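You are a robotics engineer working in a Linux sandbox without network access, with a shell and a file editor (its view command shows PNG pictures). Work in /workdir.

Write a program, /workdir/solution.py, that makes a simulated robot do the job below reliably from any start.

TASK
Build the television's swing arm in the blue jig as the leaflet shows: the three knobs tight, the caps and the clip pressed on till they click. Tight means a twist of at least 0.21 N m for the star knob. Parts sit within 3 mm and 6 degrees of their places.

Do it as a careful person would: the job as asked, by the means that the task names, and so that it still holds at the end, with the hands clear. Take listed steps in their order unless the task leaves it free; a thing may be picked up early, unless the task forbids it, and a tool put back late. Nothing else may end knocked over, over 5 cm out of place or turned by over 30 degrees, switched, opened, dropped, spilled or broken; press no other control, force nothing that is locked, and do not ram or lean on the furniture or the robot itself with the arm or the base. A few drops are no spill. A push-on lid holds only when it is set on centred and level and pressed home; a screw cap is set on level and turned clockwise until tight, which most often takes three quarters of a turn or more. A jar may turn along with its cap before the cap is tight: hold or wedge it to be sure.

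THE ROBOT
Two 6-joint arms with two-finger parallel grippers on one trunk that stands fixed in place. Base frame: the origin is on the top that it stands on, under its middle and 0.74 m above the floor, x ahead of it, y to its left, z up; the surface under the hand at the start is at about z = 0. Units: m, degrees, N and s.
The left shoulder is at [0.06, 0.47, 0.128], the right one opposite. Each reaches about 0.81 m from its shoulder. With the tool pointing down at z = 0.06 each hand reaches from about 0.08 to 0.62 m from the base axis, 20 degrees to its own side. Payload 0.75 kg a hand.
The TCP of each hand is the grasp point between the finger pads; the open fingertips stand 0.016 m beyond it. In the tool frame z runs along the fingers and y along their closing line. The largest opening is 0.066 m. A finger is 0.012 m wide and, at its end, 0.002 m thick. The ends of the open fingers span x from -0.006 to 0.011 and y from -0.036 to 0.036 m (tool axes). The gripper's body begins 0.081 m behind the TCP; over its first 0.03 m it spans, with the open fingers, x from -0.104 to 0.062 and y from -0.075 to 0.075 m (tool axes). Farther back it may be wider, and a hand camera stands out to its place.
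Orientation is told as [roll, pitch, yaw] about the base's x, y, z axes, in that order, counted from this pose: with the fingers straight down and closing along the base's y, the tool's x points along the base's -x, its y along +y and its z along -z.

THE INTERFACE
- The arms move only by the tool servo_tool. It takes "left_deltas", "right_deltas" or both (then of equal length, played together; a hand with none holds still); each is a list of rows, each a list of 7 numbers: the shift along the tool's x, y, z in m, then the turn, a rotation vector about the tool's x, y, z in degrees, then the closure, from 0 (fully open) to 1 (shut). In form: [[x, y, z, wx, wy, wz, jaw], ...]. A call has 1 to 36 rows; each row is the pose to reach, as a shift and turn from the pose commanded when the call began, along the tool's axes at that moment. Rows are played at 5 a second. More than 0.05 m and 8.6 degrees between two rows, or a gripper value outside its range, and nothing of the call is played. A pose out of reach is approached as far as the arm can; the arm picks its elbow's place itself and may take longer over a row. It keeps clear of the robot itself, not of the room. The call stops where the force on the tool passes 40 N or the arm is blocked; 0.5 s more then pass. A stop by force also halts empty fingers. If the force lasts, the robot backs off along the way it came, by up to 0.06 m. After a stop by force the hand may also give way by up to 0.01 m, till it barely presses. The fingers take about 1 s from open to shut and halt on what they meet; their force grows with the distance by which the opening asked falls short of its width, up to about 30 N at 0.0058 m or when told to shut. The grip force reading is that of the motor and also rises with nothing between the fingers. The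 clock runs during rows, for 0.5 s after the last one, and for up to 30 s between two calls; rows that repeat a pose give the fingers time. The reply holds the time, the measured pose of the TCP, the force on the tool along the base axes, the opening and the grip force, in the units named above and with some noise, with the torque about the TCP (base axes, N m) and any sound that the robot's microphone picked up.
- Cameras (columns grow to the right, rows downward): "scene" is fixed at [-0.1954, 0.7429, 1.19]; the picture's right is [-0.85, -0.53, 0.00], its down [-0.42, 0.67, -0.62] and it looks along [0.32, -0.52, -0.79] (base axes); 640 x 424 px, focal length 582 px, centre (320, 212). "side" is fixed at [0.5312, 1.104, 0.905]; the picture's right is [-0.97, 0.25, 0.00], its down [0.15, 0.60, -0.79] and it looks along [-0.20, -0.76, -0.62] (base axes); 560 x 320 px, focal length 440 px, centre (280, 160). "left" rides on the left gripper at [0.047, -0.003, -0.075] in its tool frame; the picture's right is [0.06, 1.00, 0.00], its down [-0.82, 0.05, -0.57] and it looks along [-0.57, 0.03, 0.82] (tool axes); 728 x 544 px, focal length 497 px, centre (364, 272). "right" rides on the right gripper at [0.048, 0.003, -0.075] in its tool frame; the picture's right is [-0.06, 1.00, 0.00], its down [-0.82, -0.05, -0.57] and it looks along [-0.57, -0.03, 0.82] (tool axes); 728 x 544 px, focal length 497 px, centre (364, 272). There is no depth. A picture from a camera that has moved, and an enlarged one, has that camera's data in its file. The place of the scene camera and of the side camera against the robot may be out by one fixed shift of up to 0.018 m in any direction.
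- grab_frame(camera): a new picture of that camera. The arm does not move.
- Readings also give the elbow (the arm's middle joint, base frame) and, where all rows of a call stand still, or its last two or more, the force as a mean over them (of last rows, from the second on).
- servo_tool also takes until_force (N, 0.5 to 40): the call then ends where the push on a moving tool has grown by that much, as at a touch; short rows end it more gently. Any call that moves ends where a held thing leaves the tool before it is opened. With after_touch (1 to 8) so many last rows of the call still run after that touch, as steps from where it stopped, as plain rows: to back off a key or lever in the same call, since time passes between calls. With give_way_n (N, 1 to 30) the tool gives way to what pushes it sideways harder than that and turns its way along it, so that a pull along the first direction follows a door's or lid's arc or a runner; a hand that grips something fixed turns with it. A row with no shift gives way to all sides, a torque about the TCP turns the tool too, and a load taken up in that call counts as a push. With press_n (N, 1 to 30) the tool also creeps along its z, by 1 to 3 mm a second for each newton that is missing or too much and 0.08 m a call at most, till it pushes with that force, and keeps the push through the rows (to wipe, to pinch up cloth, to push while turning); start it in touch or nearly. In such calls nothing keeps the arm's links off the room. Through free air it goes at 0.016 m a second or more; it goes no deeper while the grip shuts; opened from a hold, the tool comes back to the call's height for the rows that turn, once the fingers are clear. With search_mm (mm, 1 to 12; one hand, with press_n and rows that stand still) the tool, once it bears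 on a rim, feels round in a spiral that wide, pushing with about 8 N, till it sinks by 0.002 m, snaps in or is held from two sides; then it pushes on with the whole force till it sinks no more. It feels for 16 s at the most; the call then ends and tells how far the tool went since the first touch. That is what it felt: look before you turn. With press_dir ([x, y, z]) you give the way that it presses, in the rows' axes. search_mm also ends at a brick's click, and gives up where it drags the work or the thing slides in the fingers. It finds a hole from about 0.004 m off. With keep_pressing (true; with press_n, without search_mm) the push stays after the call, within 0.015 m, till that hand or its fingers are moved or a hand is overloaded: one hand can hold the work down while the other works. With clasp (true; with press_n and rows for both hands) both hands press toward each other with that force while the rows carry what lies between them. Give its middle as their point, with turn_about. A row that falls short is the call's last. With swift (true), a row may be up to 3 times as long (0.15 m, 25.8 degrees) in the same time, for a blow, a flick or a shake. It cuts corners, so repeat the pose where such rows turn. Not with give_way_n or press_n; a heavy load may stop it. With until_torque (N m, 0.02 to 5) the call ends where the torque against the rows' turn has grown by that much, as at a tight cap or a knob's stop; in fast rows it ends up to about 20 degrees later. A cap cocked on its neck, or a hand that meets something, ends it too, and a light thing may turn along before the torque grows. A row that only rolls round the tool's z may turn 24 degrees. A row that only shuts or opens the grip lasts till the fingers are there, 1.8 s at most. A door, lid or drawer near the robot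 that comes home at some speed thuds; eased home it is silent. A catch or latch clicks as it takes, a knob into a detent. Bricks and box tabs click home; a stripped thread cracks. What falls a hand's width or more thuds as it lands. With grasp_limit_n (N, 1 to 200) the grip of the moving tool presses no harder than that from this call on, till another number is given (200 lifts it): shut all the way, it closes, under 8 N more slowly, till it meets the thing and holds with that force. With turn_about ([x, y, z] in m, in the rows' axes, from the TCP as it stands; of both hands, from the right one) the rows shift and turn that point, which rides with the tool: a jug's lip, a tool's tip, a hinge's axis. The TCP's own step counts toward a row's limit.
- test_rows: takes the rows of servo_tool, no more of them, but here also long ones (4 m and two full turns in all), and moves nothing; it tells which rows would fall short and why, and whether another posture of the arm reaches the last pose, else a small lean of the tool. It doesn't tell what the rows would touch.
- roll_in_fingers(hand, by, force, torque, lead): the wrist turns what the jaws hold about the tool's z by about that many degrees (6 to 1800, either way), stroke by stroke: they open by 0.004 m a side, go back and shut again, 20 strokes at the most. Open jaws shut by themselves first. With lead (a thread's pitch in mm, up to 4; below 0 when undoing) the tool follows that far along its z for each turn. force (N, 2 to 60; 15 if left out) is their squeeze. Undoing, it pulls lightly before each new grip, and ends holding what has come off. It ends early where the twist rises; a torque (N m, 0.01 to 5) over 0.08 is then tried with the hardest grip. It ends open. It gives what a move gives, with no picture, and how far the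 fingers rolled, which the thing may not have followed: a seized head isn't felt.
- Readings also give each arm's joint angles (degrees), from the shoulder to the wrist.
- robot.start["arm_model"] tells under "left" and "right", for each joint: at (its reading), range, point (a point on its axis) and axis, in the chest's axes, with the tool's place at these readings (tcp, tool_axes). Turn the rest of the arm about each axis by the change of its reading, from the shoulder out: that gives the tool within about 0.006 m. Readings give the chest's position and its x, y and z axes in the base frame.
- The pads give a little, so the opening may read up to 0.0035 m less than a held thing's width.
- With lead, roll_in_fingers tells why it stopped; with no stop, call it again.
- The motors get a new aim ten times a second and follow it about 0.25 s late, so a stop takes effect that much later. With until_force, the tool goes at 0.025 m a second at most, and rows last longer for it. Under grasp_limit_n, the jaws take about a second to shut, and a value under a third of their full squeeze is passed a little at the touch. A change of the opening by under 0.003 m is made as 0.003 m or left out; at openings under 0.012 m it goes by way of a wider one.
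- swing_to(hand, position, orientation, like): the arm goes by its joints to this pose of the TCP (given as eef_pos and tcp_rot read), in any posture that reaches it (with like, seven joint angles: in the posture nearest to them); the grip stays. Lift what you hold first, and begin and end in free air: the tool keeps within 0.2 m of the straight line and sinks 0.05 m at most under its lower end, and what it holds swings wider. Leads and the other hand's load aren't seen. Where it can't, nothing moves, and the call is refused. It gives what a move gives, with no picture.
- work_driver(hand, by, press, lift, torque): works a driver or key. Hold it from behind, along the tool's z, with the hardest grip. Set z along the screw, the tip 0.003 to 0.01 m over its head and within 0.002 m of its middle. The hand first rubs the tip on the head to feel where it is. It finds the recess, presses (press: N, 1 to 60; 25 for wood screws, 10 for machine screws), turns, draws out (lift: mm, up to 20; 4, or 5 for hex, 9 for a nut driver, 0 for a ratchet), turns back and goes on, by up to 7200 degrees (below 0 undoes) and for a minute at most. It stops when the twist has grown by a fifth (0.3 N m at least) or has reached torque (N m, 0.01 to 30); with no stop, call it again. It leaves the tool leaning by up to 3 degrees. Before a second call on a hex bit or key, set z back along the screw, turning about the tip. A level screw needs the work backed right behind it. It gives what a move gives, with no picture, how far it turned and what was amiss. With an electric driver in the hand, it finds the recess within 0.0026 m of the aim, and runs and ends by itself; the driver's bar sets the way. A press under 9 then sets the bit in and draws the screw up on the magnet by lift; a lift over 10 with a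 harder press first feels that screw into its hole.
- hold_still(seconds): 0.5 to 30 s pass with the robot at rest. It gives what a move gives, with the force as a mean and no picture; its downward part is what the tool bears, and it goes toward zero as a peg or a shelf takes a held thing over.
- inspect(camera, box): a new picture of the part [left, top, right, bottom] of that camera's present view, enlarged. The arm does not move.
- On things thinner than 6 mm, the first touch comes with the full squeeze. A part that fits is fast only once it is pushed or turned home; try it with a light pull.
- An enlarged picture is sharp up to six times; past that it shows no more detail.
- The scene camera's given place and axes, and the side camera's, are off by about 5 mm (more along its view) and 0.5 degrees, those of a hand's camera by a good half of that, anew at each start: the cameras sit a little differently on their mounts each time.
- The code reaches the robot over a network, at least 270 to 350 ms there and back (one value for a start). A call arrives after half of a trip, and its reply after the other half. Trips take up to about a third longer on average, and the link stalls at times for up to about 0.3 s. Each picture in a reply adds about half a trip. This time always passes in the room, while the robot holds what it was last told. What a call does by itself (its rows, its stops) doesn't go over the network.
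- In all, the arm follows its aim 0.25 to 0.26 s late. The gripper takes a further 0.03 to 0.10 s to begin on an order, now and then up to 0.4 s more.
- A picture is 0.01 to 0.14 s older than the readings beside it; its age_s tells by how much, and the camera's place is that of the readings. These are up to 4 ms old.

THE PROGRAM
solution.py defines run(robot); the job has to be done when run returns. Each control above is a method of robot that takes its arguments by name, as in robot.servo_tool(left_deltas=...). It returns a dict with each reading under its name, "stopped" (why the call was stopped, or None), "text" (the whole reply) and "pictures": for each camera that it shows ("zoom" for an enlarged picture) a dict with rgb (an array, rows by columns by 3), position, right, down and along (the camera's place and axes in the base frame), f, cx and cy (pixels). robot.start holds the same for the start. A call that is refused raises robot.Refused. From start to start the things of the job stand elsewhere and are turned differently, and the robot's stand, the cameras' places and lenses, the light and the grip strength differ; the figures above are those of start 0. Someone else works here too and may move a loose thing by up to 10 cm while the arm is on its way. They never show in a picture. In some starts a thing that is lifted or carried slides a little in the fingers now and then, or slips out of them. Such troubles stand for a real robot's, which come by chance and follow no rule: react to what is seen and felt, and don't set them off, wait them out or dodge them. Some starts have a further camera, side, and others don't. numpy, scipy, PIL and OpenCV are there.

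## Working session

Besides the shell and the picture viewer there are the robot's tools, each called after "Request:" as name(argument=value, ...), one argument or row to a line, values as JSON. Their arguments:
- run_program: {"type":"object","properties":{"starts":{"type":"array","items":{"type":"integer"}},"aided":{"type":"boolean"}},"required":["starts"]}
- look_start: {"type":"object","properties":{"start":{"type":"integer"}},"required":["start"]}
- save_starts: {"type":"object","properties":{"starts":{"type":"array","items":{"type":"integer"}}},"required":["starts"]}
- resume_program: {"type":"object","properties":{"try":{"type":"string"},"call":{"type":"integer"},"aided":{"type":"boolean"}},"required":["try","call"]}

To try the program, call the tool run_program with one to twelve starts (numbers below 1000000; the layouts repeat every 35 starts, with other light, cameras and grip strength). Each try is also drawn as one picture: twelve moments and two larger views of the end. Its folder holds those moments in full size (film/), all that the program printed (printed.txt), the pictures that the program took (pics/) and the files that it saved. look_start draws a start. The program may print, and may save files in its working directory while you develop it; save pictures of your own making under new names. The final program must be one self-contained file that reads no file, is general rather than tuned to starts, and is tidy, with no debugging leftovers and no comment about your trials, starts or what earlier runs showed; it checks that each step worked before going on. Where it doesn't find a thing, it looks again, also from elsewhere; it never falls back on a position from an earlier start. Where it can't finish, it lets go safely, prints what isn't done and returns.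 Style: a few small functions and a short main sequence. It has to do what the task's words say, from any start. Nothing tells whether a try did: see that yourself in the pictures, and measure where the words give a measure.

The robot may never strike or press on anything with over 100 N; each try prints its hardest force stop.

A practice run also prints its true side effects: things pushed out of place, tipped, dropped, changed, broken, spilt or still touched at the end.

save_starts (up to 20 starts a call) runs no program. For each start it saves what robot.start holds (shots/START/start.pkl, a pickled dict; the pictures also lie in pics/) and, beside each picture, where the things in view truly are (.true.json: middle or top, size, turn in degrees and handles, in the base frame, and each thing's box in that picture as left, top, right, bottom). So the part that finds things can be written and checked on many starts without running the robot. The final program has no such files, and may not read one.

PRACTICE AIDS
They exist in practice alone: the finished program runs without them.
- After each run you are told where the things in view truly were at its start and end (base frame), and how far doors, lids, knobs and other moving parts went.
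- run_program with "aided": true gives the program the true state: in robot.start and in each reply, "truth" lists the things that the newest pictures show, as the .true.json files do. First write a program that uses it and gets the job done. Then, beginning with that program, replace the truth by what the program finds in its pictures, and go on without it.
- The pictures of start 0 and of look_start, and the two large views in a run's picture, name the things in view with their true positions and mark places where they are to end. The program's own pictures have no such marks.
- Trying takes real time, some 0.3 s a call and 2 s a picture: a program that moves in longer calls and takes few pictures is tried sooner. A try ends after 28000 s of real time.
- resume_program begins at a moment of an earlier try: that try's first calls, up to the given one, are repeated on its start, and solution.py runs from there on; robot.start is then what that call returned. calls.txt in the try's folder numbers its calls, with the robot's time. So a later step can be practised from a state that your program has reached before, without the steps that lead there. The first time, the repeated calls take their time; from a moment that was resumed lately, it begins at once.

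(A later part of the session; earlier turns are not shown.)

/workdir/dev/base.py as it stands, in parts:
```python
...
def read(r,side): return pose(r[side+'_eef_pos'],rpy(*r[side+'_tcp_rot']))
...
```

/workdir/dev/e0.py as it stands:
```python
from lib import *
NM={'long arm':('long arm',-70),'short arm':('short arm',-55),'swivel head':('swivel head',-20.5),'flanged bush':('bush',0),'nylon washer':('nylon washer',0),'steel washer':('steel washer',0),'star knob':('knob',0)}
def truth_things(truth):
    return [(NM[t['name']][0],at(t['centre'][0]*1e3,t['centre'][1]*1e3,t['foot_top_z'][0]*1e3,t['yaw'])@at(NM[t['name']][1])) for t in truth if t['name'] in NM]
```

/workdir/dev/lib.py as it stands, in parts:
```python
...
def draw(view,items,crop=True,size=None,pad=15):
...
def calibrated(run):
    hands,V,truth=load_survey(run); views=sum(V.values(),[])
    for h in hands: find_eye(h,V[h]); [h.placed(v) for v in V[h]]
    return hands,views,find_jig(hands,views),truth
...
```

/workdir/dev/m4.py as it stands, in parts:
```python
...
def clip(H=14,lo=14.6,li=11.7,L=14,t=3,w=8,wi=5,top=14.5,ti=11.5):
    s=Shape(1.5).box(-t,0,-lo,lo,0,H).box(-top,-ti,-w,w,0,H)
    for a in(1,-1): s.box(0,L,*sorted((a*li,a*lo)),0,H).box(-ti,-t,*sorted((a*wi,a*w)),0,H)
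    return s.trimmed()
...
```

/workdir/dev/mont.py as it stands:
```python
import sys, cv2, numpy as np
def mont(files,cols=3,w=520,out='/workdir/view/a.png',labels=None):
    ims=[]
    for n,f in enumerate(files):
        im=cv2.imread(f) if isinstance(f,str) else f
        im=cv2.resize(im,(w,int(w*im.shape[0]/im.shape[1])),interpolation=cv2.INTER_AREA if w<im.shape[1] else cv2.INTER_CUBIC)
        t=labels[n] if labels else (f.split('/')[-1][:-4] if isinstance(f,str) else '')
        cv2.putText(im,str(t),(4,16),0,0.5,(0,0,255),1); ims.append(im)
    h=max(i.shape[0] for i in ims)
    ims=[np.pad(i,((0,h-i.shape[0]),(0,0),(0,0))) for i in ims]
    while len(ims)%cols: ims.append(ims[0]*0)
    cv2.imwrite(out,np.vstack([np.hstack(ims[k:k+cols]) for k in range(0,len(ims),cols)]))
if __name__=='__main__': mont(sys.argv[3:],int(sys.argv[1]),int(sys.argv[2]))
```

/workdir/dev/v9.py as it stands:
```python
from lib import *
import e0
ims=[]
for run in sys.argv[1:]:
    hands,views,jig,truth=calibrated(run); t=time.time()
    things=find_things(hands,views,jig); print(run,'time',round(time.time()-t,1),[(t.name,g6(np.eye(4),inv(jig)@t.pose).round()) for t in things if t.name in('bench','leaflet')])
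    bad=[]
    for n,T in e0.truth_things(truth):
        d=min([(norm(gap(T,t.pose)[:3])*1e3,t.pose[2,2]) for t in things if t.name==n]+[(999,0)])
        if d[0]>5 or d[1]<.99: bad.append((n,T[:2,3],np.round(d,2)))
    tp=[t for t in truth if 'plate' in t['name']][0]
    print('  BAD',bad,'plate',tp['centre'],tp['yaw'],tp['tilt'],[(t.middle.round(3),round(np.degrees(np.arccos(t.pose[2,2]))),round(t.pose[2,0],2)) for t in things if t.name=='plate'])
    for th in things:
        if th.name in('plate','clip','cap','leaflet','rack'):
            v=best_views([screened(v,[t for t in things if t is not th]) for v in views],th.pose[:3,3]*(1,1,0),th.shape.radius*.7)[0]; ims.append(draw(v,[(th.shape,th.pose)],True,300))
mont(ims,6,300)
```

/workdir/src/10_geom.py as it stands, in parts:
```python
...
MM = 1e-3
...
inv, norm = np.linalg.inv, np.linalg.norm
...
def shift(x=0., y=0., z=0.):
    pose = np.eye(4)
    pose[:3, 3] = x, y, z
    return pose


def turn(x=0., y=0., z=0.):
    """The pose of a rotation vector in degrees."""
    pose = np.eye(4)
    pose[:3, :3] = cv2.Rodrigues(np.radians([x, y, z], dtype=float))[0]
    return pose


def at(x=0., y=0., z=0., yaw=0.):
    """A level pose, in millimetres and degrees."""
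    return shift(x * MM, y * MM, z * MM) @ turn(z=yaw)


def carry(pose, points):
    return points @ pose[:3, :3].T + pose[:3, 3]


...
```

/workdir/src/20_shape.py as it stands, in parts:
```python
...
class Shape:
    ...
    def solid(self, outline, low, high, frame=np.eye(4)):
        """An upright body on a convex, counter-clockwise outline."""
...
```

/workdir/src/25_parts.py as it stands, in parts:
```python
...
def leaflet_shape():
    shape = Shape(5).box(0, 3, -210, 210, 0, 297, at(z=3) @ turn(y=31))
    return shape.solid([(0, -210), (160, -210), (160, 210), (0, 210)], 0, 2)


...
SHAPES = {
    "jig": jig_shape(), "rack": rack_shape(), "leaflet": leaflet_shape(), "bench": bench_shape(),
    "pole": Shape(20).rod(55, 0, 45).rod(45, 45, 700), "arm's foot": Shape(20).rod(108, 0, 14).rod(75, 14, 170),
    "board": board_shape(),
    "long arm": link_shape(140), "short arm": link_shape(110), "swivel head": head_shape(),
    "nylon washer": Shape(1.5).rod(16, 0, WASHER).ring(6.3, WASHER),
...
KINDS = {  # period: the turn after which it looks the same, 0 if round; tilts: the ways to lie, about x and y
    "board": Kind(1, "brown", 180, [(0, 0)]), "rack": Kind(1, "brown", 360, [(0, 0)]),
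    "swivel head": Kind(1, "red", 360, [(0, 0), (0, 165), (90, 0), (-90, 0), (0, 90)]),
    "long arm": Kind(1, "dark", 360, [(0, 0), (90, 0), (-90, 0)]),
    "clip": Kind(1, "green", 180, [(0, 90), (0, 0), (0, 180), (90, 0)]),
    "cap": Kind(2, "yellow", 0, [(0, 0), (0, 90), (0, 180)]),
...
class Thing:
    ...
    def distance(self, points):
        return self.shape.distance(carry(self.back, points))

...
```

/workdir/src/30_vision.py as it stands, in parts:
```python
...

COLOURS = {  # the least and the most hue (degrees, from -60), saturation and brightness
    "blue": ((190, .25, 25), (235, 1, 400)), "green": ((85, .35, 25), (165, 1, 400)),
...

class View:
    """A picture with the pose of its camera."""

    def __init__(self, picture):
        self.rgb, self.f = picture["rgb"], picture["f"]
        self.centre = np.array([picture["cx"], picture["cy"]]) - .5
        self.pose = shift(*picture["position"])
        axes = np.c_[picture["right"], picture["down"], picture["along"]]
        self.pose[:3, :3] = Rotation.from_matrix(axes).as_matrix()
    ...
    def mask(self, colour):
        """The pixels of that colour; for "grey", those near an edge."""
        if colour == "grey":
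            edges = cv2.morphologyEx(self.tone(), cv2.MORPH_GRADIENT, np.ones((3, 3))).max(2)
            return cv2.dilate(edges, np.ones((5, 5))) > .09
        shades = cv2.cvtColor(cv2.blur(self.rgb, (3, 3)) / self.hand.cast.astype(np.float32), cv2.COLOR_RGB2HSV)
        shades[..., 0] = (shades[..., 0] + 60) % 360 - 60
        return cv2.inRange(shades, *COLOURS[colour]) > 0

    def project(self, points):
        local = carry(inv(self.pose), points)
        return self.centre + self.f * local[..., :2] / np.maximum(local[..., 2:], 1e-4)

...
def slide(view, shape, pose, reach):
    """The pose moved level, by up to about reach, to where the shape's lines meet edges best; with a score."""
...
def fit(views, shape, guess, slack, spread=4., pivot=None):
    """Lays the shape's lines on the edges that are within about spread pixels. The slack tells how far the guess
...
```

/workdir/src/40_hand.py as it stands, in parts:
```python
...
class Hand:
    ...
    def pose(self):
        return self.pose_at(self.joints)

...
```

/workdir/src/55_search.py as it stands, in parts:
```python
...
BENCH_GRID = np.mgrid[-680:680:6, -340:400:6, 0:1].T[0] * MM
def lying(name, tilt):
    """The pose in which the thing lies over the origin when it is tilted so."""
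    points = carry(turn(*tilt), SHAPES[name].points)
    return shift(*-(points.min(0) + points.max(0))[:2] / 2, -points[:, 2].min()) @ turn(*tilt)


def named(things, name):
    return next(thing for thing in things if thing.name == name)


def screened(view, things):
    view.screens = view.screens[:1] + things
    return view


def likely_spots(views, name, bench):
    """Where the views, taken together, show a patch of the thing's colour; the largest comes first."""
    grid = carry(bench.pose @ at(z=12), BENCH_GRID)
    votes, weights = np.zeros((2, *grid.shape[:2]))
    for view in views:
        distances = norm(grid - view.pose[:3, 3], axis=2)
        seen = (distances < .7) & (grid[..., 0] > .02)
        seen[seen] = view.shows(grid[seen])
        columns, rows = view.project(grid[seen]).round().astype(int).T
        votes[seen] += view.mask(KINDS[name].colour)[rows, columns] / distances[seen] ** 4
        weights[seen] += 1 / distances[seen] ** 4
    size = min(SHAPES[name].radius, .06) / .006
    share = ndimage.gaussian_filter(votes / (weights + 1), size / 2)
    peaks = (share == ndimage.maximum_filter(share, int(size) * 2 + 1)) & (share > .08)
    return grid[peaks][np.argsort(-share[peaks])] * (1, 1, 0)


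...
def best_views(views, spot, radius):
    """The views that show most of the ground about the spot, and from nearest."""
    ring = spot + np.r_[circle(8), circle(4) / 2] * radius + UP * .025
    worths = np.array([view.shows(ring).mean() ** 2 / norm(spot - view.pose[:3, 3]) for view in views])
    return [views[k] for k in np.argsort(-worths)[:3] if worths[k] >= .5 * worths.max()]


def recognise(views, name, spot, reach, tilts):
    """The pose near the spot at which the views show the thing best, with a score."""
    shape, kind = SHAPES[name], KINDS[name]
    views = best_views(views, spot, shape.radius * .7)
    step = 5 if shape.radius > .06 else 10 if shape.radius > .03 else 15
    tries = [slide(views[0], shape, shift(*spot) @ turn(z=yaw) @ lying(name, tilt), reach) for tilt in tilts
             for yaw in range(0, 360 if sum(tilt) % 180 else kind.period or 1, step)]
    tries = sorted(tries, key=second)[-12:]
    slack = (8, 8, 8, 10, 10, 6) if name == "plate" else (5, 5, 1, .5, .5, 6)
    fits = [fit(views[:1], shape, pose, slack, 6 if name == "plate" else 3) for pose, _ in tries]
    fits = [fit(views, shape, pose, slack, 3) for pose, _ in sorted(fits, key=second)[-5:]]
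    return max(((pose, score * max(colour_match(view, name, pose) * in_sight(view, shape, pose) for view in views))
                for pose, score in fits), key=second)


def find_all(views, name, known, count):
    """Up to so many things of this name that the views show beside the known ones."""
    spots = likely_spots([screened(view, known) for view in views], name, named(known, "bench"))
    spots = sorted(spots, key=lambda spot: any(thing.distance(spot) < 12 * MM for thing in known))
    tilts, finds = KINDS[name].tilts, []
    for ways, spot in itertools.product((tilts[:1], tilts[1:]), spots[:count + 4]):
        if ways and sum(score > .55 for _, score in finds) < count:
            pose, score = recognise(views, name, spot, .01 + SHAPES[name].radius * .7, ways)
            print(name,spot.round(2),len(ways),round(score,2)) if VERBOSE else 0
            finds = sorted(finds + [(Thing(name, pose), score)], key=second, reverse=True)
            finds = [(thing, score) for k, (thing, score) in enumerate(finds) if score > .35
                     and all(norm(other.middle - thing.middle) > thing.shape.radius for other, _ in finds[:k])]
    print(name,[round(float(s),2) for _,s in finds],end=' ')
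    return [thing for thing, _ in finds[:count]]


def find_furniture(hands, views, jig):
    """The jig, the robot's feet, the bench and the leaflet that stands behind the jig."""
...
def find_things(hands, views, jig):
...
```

View /workdir/view/a.png

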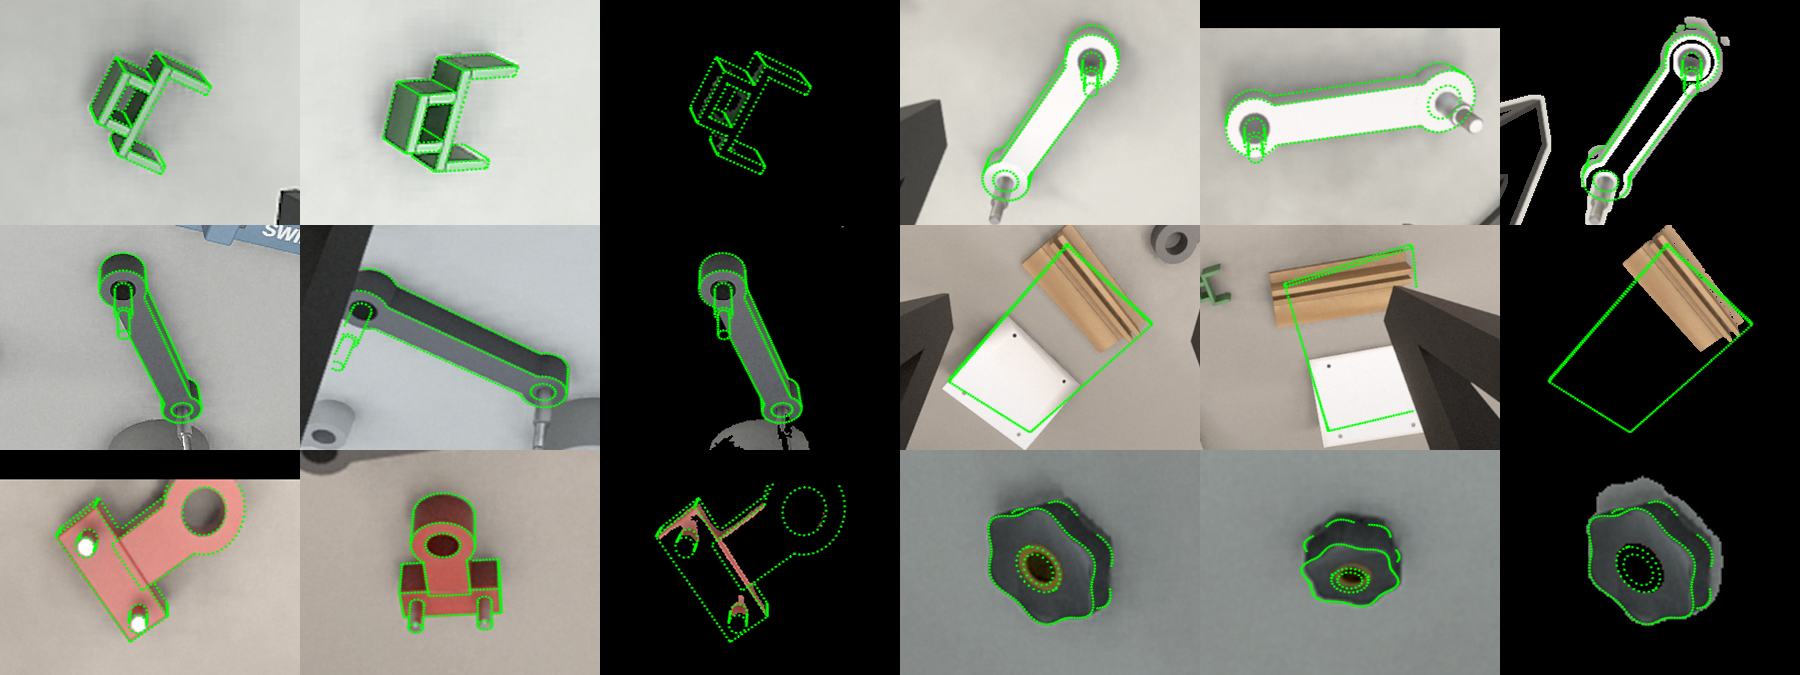

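```bash
cd /workdir && python3 - <<'E'
s=open('src/30_vision.py').read()
a=s.index('COLOURS = '); b=s.index('class View')
s=s[:a]+'''COLOURS = {  # the least and the most hue (degrees, from -60), saturation and brightness against the surroundings
    "blue": ((190, .25, .1), (235, 1, 2)), "green": ((85, .25, .08), (165, 1, 2)),
    "yellow": ((41, .35, .3), (68, 1, 2)), "brown": ((17, .3, .1), (48, 1, 2)),
    "red": ((-20, .33, .15), (14, 1, 2)), "dark": ((-60, 0, 0), (300, .35, .66)),
}


'''+s[b:]
s=s.replace('''        return cv2.inRange(''','''        shades[..., 2] /= ndimage.grey_closing(shades[..., 2], 201) + 1
        return cv2.inRange(''')
open('src/30_vision.py','w').write(s)
s=open('src/55_search.py').read()
s=s.replace("share = ndimage.gaussian_filter(votes / (weights + 1), size / 2)","share = np.subtract(*(ndimage.gaussian_filter(votes / (weights + 1), size * k) for k in (.5, 1.5)))").replace("(share > .08)","(share > .03)")
open('src/55_search.py','w').write(s)
E
cat > dev/v12.py <<'E'
from lib import *
run,name='011_start3','long arm'; hands,views,jig,truth=calibrated(run); known=find_furniture(hands,views,jig); [screened(view, known) for view in views]
spot=np.array([.1042,.0209,0]); vs=best_views(views,spot,.06); S=SHAPES[name]
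tr=[(y,*slide(vs[0],S,shift(*spot)@turn(z=y)@lying(name,(0,0)),.077)) for y in range(0,360,5)]
for y,p,s in sorted(tr,key=lambda t:-t[2])[:8]: q,s2=fit(vs[:1],S,p,(5,5,1,.5,.5,6),3); print(y,s,p[:2,3],s2,fit(vs,S,q,(5,5,1,.5,.5,6),3)[1])
print([(y,round(s,2),p[:2,3]) for y,p,s in tr if 205<=y<=225])
E
cd dev; python3 v12.py
```

```text
leaflet [0.71, 0.88, 0.7, 0.85, 0.97, 0.97] 215 0.6213991641998291 [0.2114 0.0991] 0.46385544592055 0.4521774412751573
35 0.5641151666641235 [0.094  0.0169] 0.5066766898391089 0.592826888847118
220 0.49307337403297424 [0.2107 0.1033] 0.30398872989843595 0.4093956912300428
40 0.42644909024238586 [0.1014 0.0079] 0.24820534427356922 0.2478491659349332
210 0.391906201839447 [0.2102 0.0889] 0.3263006884389099 0.3596010439001123
200 0.382022500038147 [0.2079 0.0976] 0.14656005910492234 0.16418973807190912
205 0.37687113881111145 [0.2082 0.0976] 0.16315388892159344 0.16819059688426022
225 0.35660460591316223 [0.2106 0.102 ] 0.17853951672710816 0.19792766211752594
[(205, 0.38, array([0.2082, 0.0976])), (210, 0.39, array([0.2102, 0.0889])), (215, 0.62, array([0.2114, 0.0991])), (220, 0.49, array([0.2107, 0.1033])), (225, 0.36, array([0.2106, 0.102 ]))]
```

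```bash
cd /workdir && python3 - <<'E'
s=open('src/55_search.py').read()
s=s.replace("    tries = sorted(tries, key=second)[-12:]\n","""    tries = [slide(views[0], shape, spun(shape, pose, yaw), reach / 2) for pose, _ in sorted(tries, key=second)[-12:]
             for yaw in (-step / 2, 0, step / 2)]
    tries = sorted(tries, key=second)[-12:]
""")
s=s.replace('''def named(''','''def spun(shape, pose, yaw):
    """The pose turned about the upright through the shape's middle."""
    middle = shift(*carry(pose, shape.middle))
    return middle @ turn(z=yaw) @ inv(middle) @ pose


def named(''')
open('src/55_search.py','w').write(s)
s=open('dev/v9.py').read().replace("('plate','clip','cap','leaflet','rack')","('plate','clip')").replace("mont(ims,6,300)","mont(ims,5,300,'/workdir/view/%s.png'%sys.argv[1])").replace("in('bench','leaflet')","in('leaflet')"); open('dev/v9.py','w').write(s)
E
cd dev; export OMP_NUM_THREADS=1; (python3 v9.py 011_start{0,3,5,8,11} >/tmp/a & python3 v9.py 011_start{12,21,22} 010_start{16,26} > /tmp/b; wait); cat /tmp/a /tmp/b | sed 's/np.float64//g; s/array//g; s/^leaflet[^b]*//' | cut -c1-500; python3 mont.py 1 1500 ../view/011_start0.png ../view/011_start12.png
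```

```text
board [0.71] washers [4.68, 2.62] rack [0.81] swivel head [0.73] long arm [0.79] clip [0.73] cap [0.9, 0.87] bush [0.82, 0.78, 0.59] knob [0.84, 0.79, 0.77] short arm [] plate [0.39] 011_start0 time 17.3 [('leaflet', ([145., 210.,   3.,   0.,  -1.,  82.]))]
  BAD [('short arm', ([0.27  , 0.2931]), ([999,   0]))] plate [0.348, 0.418, 0.013] -131.0 90 [(([0.666, 0.109, 0.026]), 69, (0.89))]
board [0.74] washers [4.62, 2.9] rack [0.75] swivel head [0.75] long arm [0.77] clip [0.76] cap [0.9, 0.86] bush [0.7, 0.66, 0.63] knob [0.83, 0.8, 0.8, 0.36] short arm [0.4] plate [0.51] 011_start3 time 18.1 [('leaflet', ([141., 219.,   2.,   0.,  -1.,  90.]))]
  BAD [('short arm', ([0.0936, 0.1884]), ([683.63,   1.  ]))] plate [0.553, 0.167, 0.017] 105.0 90 [(([ 0.711, -0.881, -0.023]), 122, (-0.84))]
board [0.76] washers [4.95, 2.79] rack [0.8] swivel head [0.71] long arm [0.78] clip [0.75] cap [0.88, 0.88] bush [0.82, 0.8, 0.8] knob [0.85, 0.81, 0.77] short arm [0.67] plate [0.36] 011_start5 time 14.9 [('leaflet', ([128., 197.,   3.,   0.,  -0.,  87.]))]
  BAD [] plate [0.25, 0.394, 0.011] -77.0 114 [(([0.74 , 0.087, 0.019]), 65, (0.91))]
board [0.7] washers [4.59, 2.61] rack [0.77] swivel head [0.7] long arm [0.81] clip [0.75] cap [0.91, 0.91] bush [0.82, 0.72, 0.62] knob [0.83, 0.78, 0.75] short arm [0.74, 0.37] plate [0.39, 0.39, 0.37] 011_start8 time 15.9 [('leaflet', ([132., 218.,   1.,   1.,  -1.,  91.]))]
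  BAD [] plate [0.586, 0.481, 0.015] -178.0 61 [(([ 0.719, -0.079,  0.021]), 89, (-1.0))]
board [0.58] washers [4.14, 2.69] rack [0.81] swivel head [0.56] long arm [0.74] clip [0.7] cap [0.91, 0.91] bush [0.73, 0.54, 0.38] knob [0.72, 0.68, 0.59] short arm [0.67] plate [0.41, 0.36] 011_start11 time 18.6 [('leaflet', ([ 16., 215.,  -0.,   1.,  -1.,  89.]))]
  BAD [('bush', ([ 0.587, -0.361]), ([5.16, 1.  ]))] plate [0.284, 0.468, 0.013] 164.0 91 [(([ 0.821, -0.495,  0.022]), 37, (0.58))]
board [0.76] washers [4.99, 3.07] rack [0.84] swivel head [0.69] long arm [0.87] clip [0.68] cap [0.93, 0.89] bush [0.81, 0.72, 0.64] knob [0.84, 0.8, 0.75] short arm [0.71] plate [0.45, 0.41] 011_start12 time 15.6 [('leaflet', ([144., 206.,   3.,  -0.,  -0.,  91.]))]
  BAD [] plate [0.157, 0.147, 0.013] 4.0 90 [(([0.156, 0.145, 0.005]), 89, (-1.0))]
board [0.66] washers [4.8, 2.81] rack [0.79] swivel head [0.67] long arm [0.85] clip [0.64] cap [0.86, 0.86] bush [0.82, 0.74, 0.66] knob [0.83, 0.8, 0.78] short arm [0.7] plate [0.63] 011_start21 time 12.7 [('leaflet', ([143., 215.,   3.,   0.,  -1.,  87.]))]
  BAD [('nylon washer', ([ 0.304, -0.334]), ([5.04, 1.  ])), ('bush', ([ 0.09 , -0.065]), ([5.83, 1.  ])), ('nylon washer', ([ 0.306, -0.398]), ([5.6, 1. ])), ('bush', ([ 0.188, -0.518]), ([6.18, 1.  ])), ('knob', ([ 0.678, -0.303]), ([5.66, 1.  ])), ('knob', ([ 0.345, -0.572]), ([6., 1.])), ('knob', ([ 0.633, -0.436]), ([6.16, 1.  ]))] plate [0.651, 0.266, 0.013] 161.0 90 [(([0.651, 0.265, 0.014]), 89, (-1.0))]
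board [0.77] washers [4.75, 2.76] rack [0.6] swivel head [0.69] long arm [0.71] clip [0.78] cap [0.86, 0.82] bush [0.79, 0.77, 0.57] knob [0.79, 0.79, 0.78] short arm [0.68] plate [0.45, 0.39, 0.37] 011_start22 time 15.5 [('leaflet', ([ 35., 190.,   2.,   1.,  -1.,  91.]))]
  BAD [] plate [0.335, 0.235, 0.011] 133.0 114 [(([ 0.508, -0.801,  0.043]), 129, (-0.78))]
board [0.65] washers [4.72, 2.98] rack [0.65] swivel head [0.69] long arm [0.74] clip [0.71] cap [0.87, 0.85] bush [0.66, 0.57, 0.36] knob [0.83, 0.75, 0.75] short arm [0.68] plate [] 010_start16 time 16.0 [('leaflet', ([110., 196.,  -6.,   0.,  -1.,  89.]))]
  BAD [] plate [0.499, 0.307, 0.017] 40.0 106 []
board [0.77] washers [5.12, 2.95] rack [] swivel head [0.76] long arm [0.89] clip [0.75] cap [0.91, 0.85] bush [0.8, 0.75, 0.72] knob [0.8, 0.79, 0.78] short arm [0.71] plate [0.63, 0.43] 010_start26 time 14.7 [('leaflet', ([155., 226.,   3.,   1.,  -1.,  93.]))]
  BAD [] plate [0.431, 0.458, 0.013] 178.0 86 [(([0.434, 0.461, 0.012]), 84, (0.99))]
```

View /workdir/view/a.png

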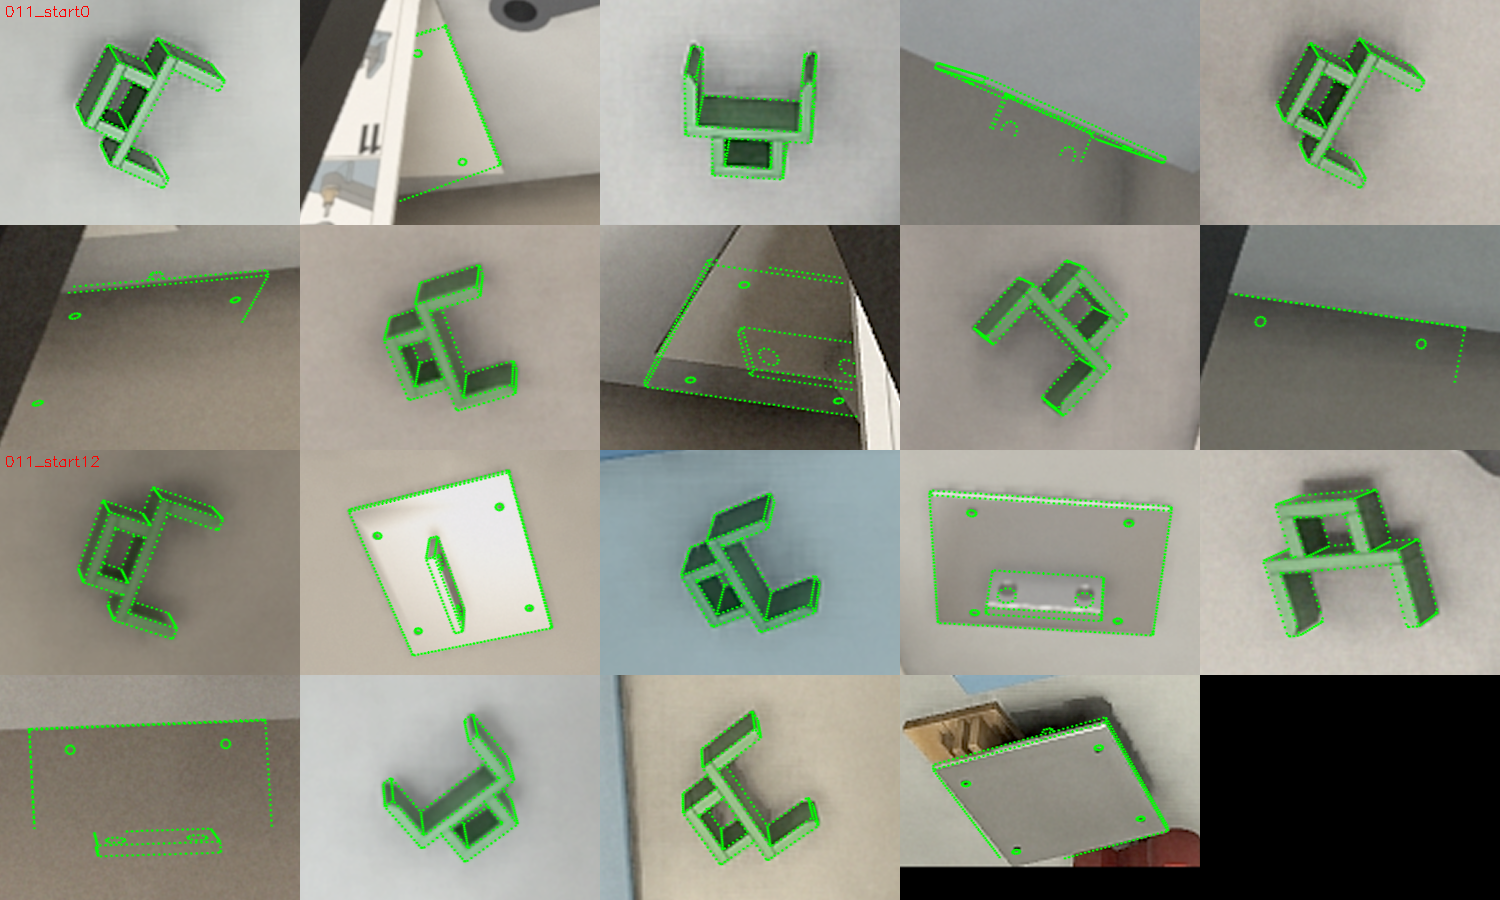

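```bash
cd /workdir && python3 - <<'E'
s=open('src/25_parts.py').read()
s=s.replace("return shape.solid([(0, -210), (160, -210), (160, 210), (0, 210)], 0, 2)","return shape.solid([(5, 0), (300, 0), (150, 235)], -210, 210, turn(x=90))")
open('src/25_parts.py','w').write(s)
s=open('src/55_search.py').read()
s=s.replace("    peaks = (share ==","    global DBG; DBG=votes / (weights + 1),share,weights\n    peaks = (share ==")
open('src/55_search.py','w').write(s)
E
cat > dev/v13.py <<'E'
from lib import *
import lib
ims=[]; K=dict(KINDS)
for run in sys.argv[1:]:
    hands,views,jig,truth=calibrated(run); del KINDS['plate'],KINDS['short arm']
    things=find_things(hands,views,jig); KINDS.update(K); pickle.dump([(t.name,t.pose) for t in things],open(f'/tmp/{run}.pkl','wb'))
    likely_spots([screened(view, things) for view in views], 'plate', named(things, "bench"))
    a,b,w=lib.DBG; ims.append((np.clip(np.stack([(w<1)*.5,a,b*5],2),0,1)*255).astype(np.uint8)[::-1])
mont(ims,3,520)
E
cd dev; python3 v13.py 011_start{0,3,5,11,22} 010_start16 >/dev/null
```

```text
(no output)
```

View /workdir/view/a.png

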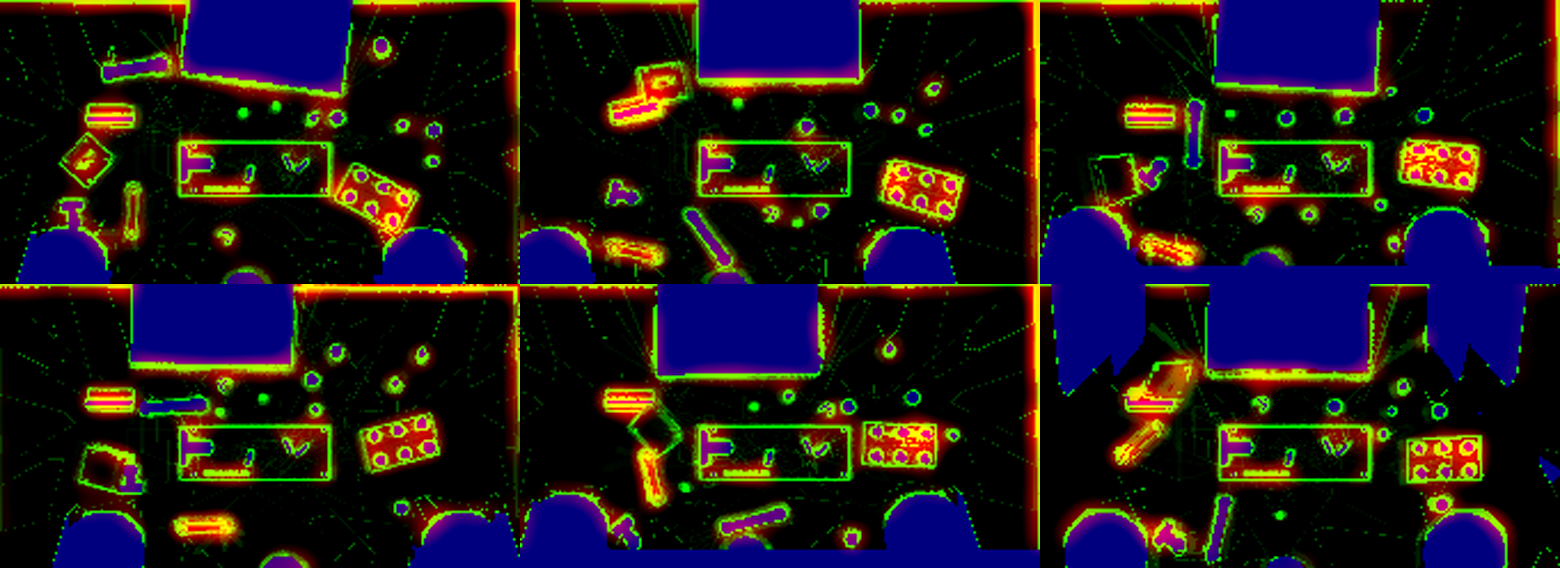

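```bash
cd /workdir && python3 - <<'E'
s=open('src/55_search.py').read()
s=s.replace("    global DBG; DBG=votes / (weights + 1),share,weights\n","")
s=s.replace("at(z=12), BENCH_GRID","at(z=4), BENCH_GRID")
s=s.replace('''        columns, rows = view.project(grid[seen])''','''        seen = ndimage.binary_erosion(seen, iterations=2 if KINDS[name].colour == "grey" else 1)
        columns, rows = view.project(grid[seen])''')
s=s.replace("(share > .03)","(share > .01)")
s=s.replace("    spots = sorted(spots, key=lambda spot: any(thing.distance(spot) < 12 * MM for thing in known))\n","")
open('src/55_search.py','w').write(s)
s=open('dev/v9.py').read().replace("in('plate','clip')","in('plate',)").replace("th.pose[:3,3]*(1,1,0),th.shape.radius*.7)[0]; ims.append(draw(v,[(th.shape,th.pose)],True,300))","th.pose[:3,3]*(1,1,0),th.shape.radius*.7); ims+=[draw(v,[(th.shape,th.pose)],True,300) for v in (v*2)[:2]]"); open('dev/v9.py','w').write(s)
E
cd dev; export OMP_NUM_THREADS=1; (python3 v9.py 011_start{0,3,5,8,11} >/tmp/a & python3 v9.py 011_start{12,21,22} 010_start{16,26} > /tmp/b; wait); cat /tmp/a /tmp/b | sed 's/np.float64//g; s/array//g; s/^leaflet.*bush \[/bush [/; s/\[(.leaflet.*//' | cut -c1-300; python3 mont.py 1 1500 ../view/011_start0.png ../view/011_start12.png
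```

```text
bush [0.82, 0.7, 0.59] knob [0.84, 0.77, 0.73] short arm [0.65] plate [0.65] 011_start0 time 12.5 
  BAD [] plate [0.348, 0.418, 0.013] -131.0 90 [(([0.347, 0.419, 0.011]), 90, (-1.0))]
bush [0.7, 0.66, 0.63] knob [0.83, 0.8, 0.8] short arm [0.65] plate [0.68] 011_start3 time 12.4 
  BAD [] plate [0.553, 0.167, 0.017] 105.0 90 [(([0.554, 0.169, 0.015]), 89, (-1.0))]
bush [0.82, 0.8, 0.8] knob [0.85, 0.81, 0.77] short arm [0.61] plate [0.53] 011_start5 time 18.2 
  BAD [] plate [0.25, 0.394, 0.011] -77.0 114 [(([0.246, 0.391, 0.009]), 115, (0.9))]
bush [0.82, 0.79, 0.72] knob [0.83, 0.79, 0.78] short arm [0.73] plate [0.93] 011_start8 time 14.7 
  BAD [] plate [0.586, 0.481, 0.015] -178.0 61 [(([0.588, 0.483, 0.011]), 117, (0.89))]
bush [0.73, 0.54, 0.38] knob [0.7, 0.68, 0.59] short arm [0.7] plate [0.5, 0.36] 011_start11 time 19.2 
  BAD [('bush', ([ 0.587, -0.361]), ([5.18, 1.  ]))] plate [0.284, 0.468, 0.013] 164.0 91 [(([0.279, 0.467, 0.004]), 105, (0.96))]
bush [0.81, 0.72, 0.64] knob [0.84, 0.8, 0.75] short arm [0.71] plate [0.45] 011_start12 time 15.6 
  BAD [] plate [0.157, 0.147, 0.013] 4.0 90 [(([0.156, 0.145, 0.005]), 89, (-1.0))]
bush [0.82, 0.74, 0.66] knob [0.83, 0.8, 0.78] short arm [0.7] plate [0.63] 011_start21 time 12.2 
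  BAD [('nylon washer', ([ 0.304, -0.334]), ([5.04, 1.  ])), ('bush', ([ 0.09 , -0.065]), ([5.83, 1.  ])), ('nylon washer', ([ 0.306, -0.398]), ([5.63, 1.  ])), ('bush', ([ 0.188, -0.518]), ([6.18, 1.  ])), ('knob', ([ 0.678, -0.303]), ([5.64, 1.  ])), ('knob', ([ 0.345, -0.572]), ([6., 1.])), ('kno
bush [0.79, 0.77, 0.57] knob [0.83, 0.79, 0.78] short arm [0.68] plate [0.64] 011_start22 time 14.6 
  BAD [] plate [0.335, 0.235, 0.011] 133.0 114 [(([0.336, 0.235, 0.009]), 65, (0.91))]
bush [0.66, 0.56] knob [0.83, 0.75, 0.75] short arm [0.68] plate [] 010_start16 time 17.3 
  BAD [('bush', ([ 0.634, -0.376]), ([150.48,   1.  ]))] plate [0.499, 0.307, 0.017] 40.0 106 []
bush [0.8, 0.75, 0.72] knob [0.8, 0.79, 0.78] short arm [0.75] plate [0.41] 010_start26 time 17.1 
  BAD [] plate [0.431, 0.458, 0.013] 178.0 86 [(([0.451, 0.465, 0.016]), 59, (0.85))]
```

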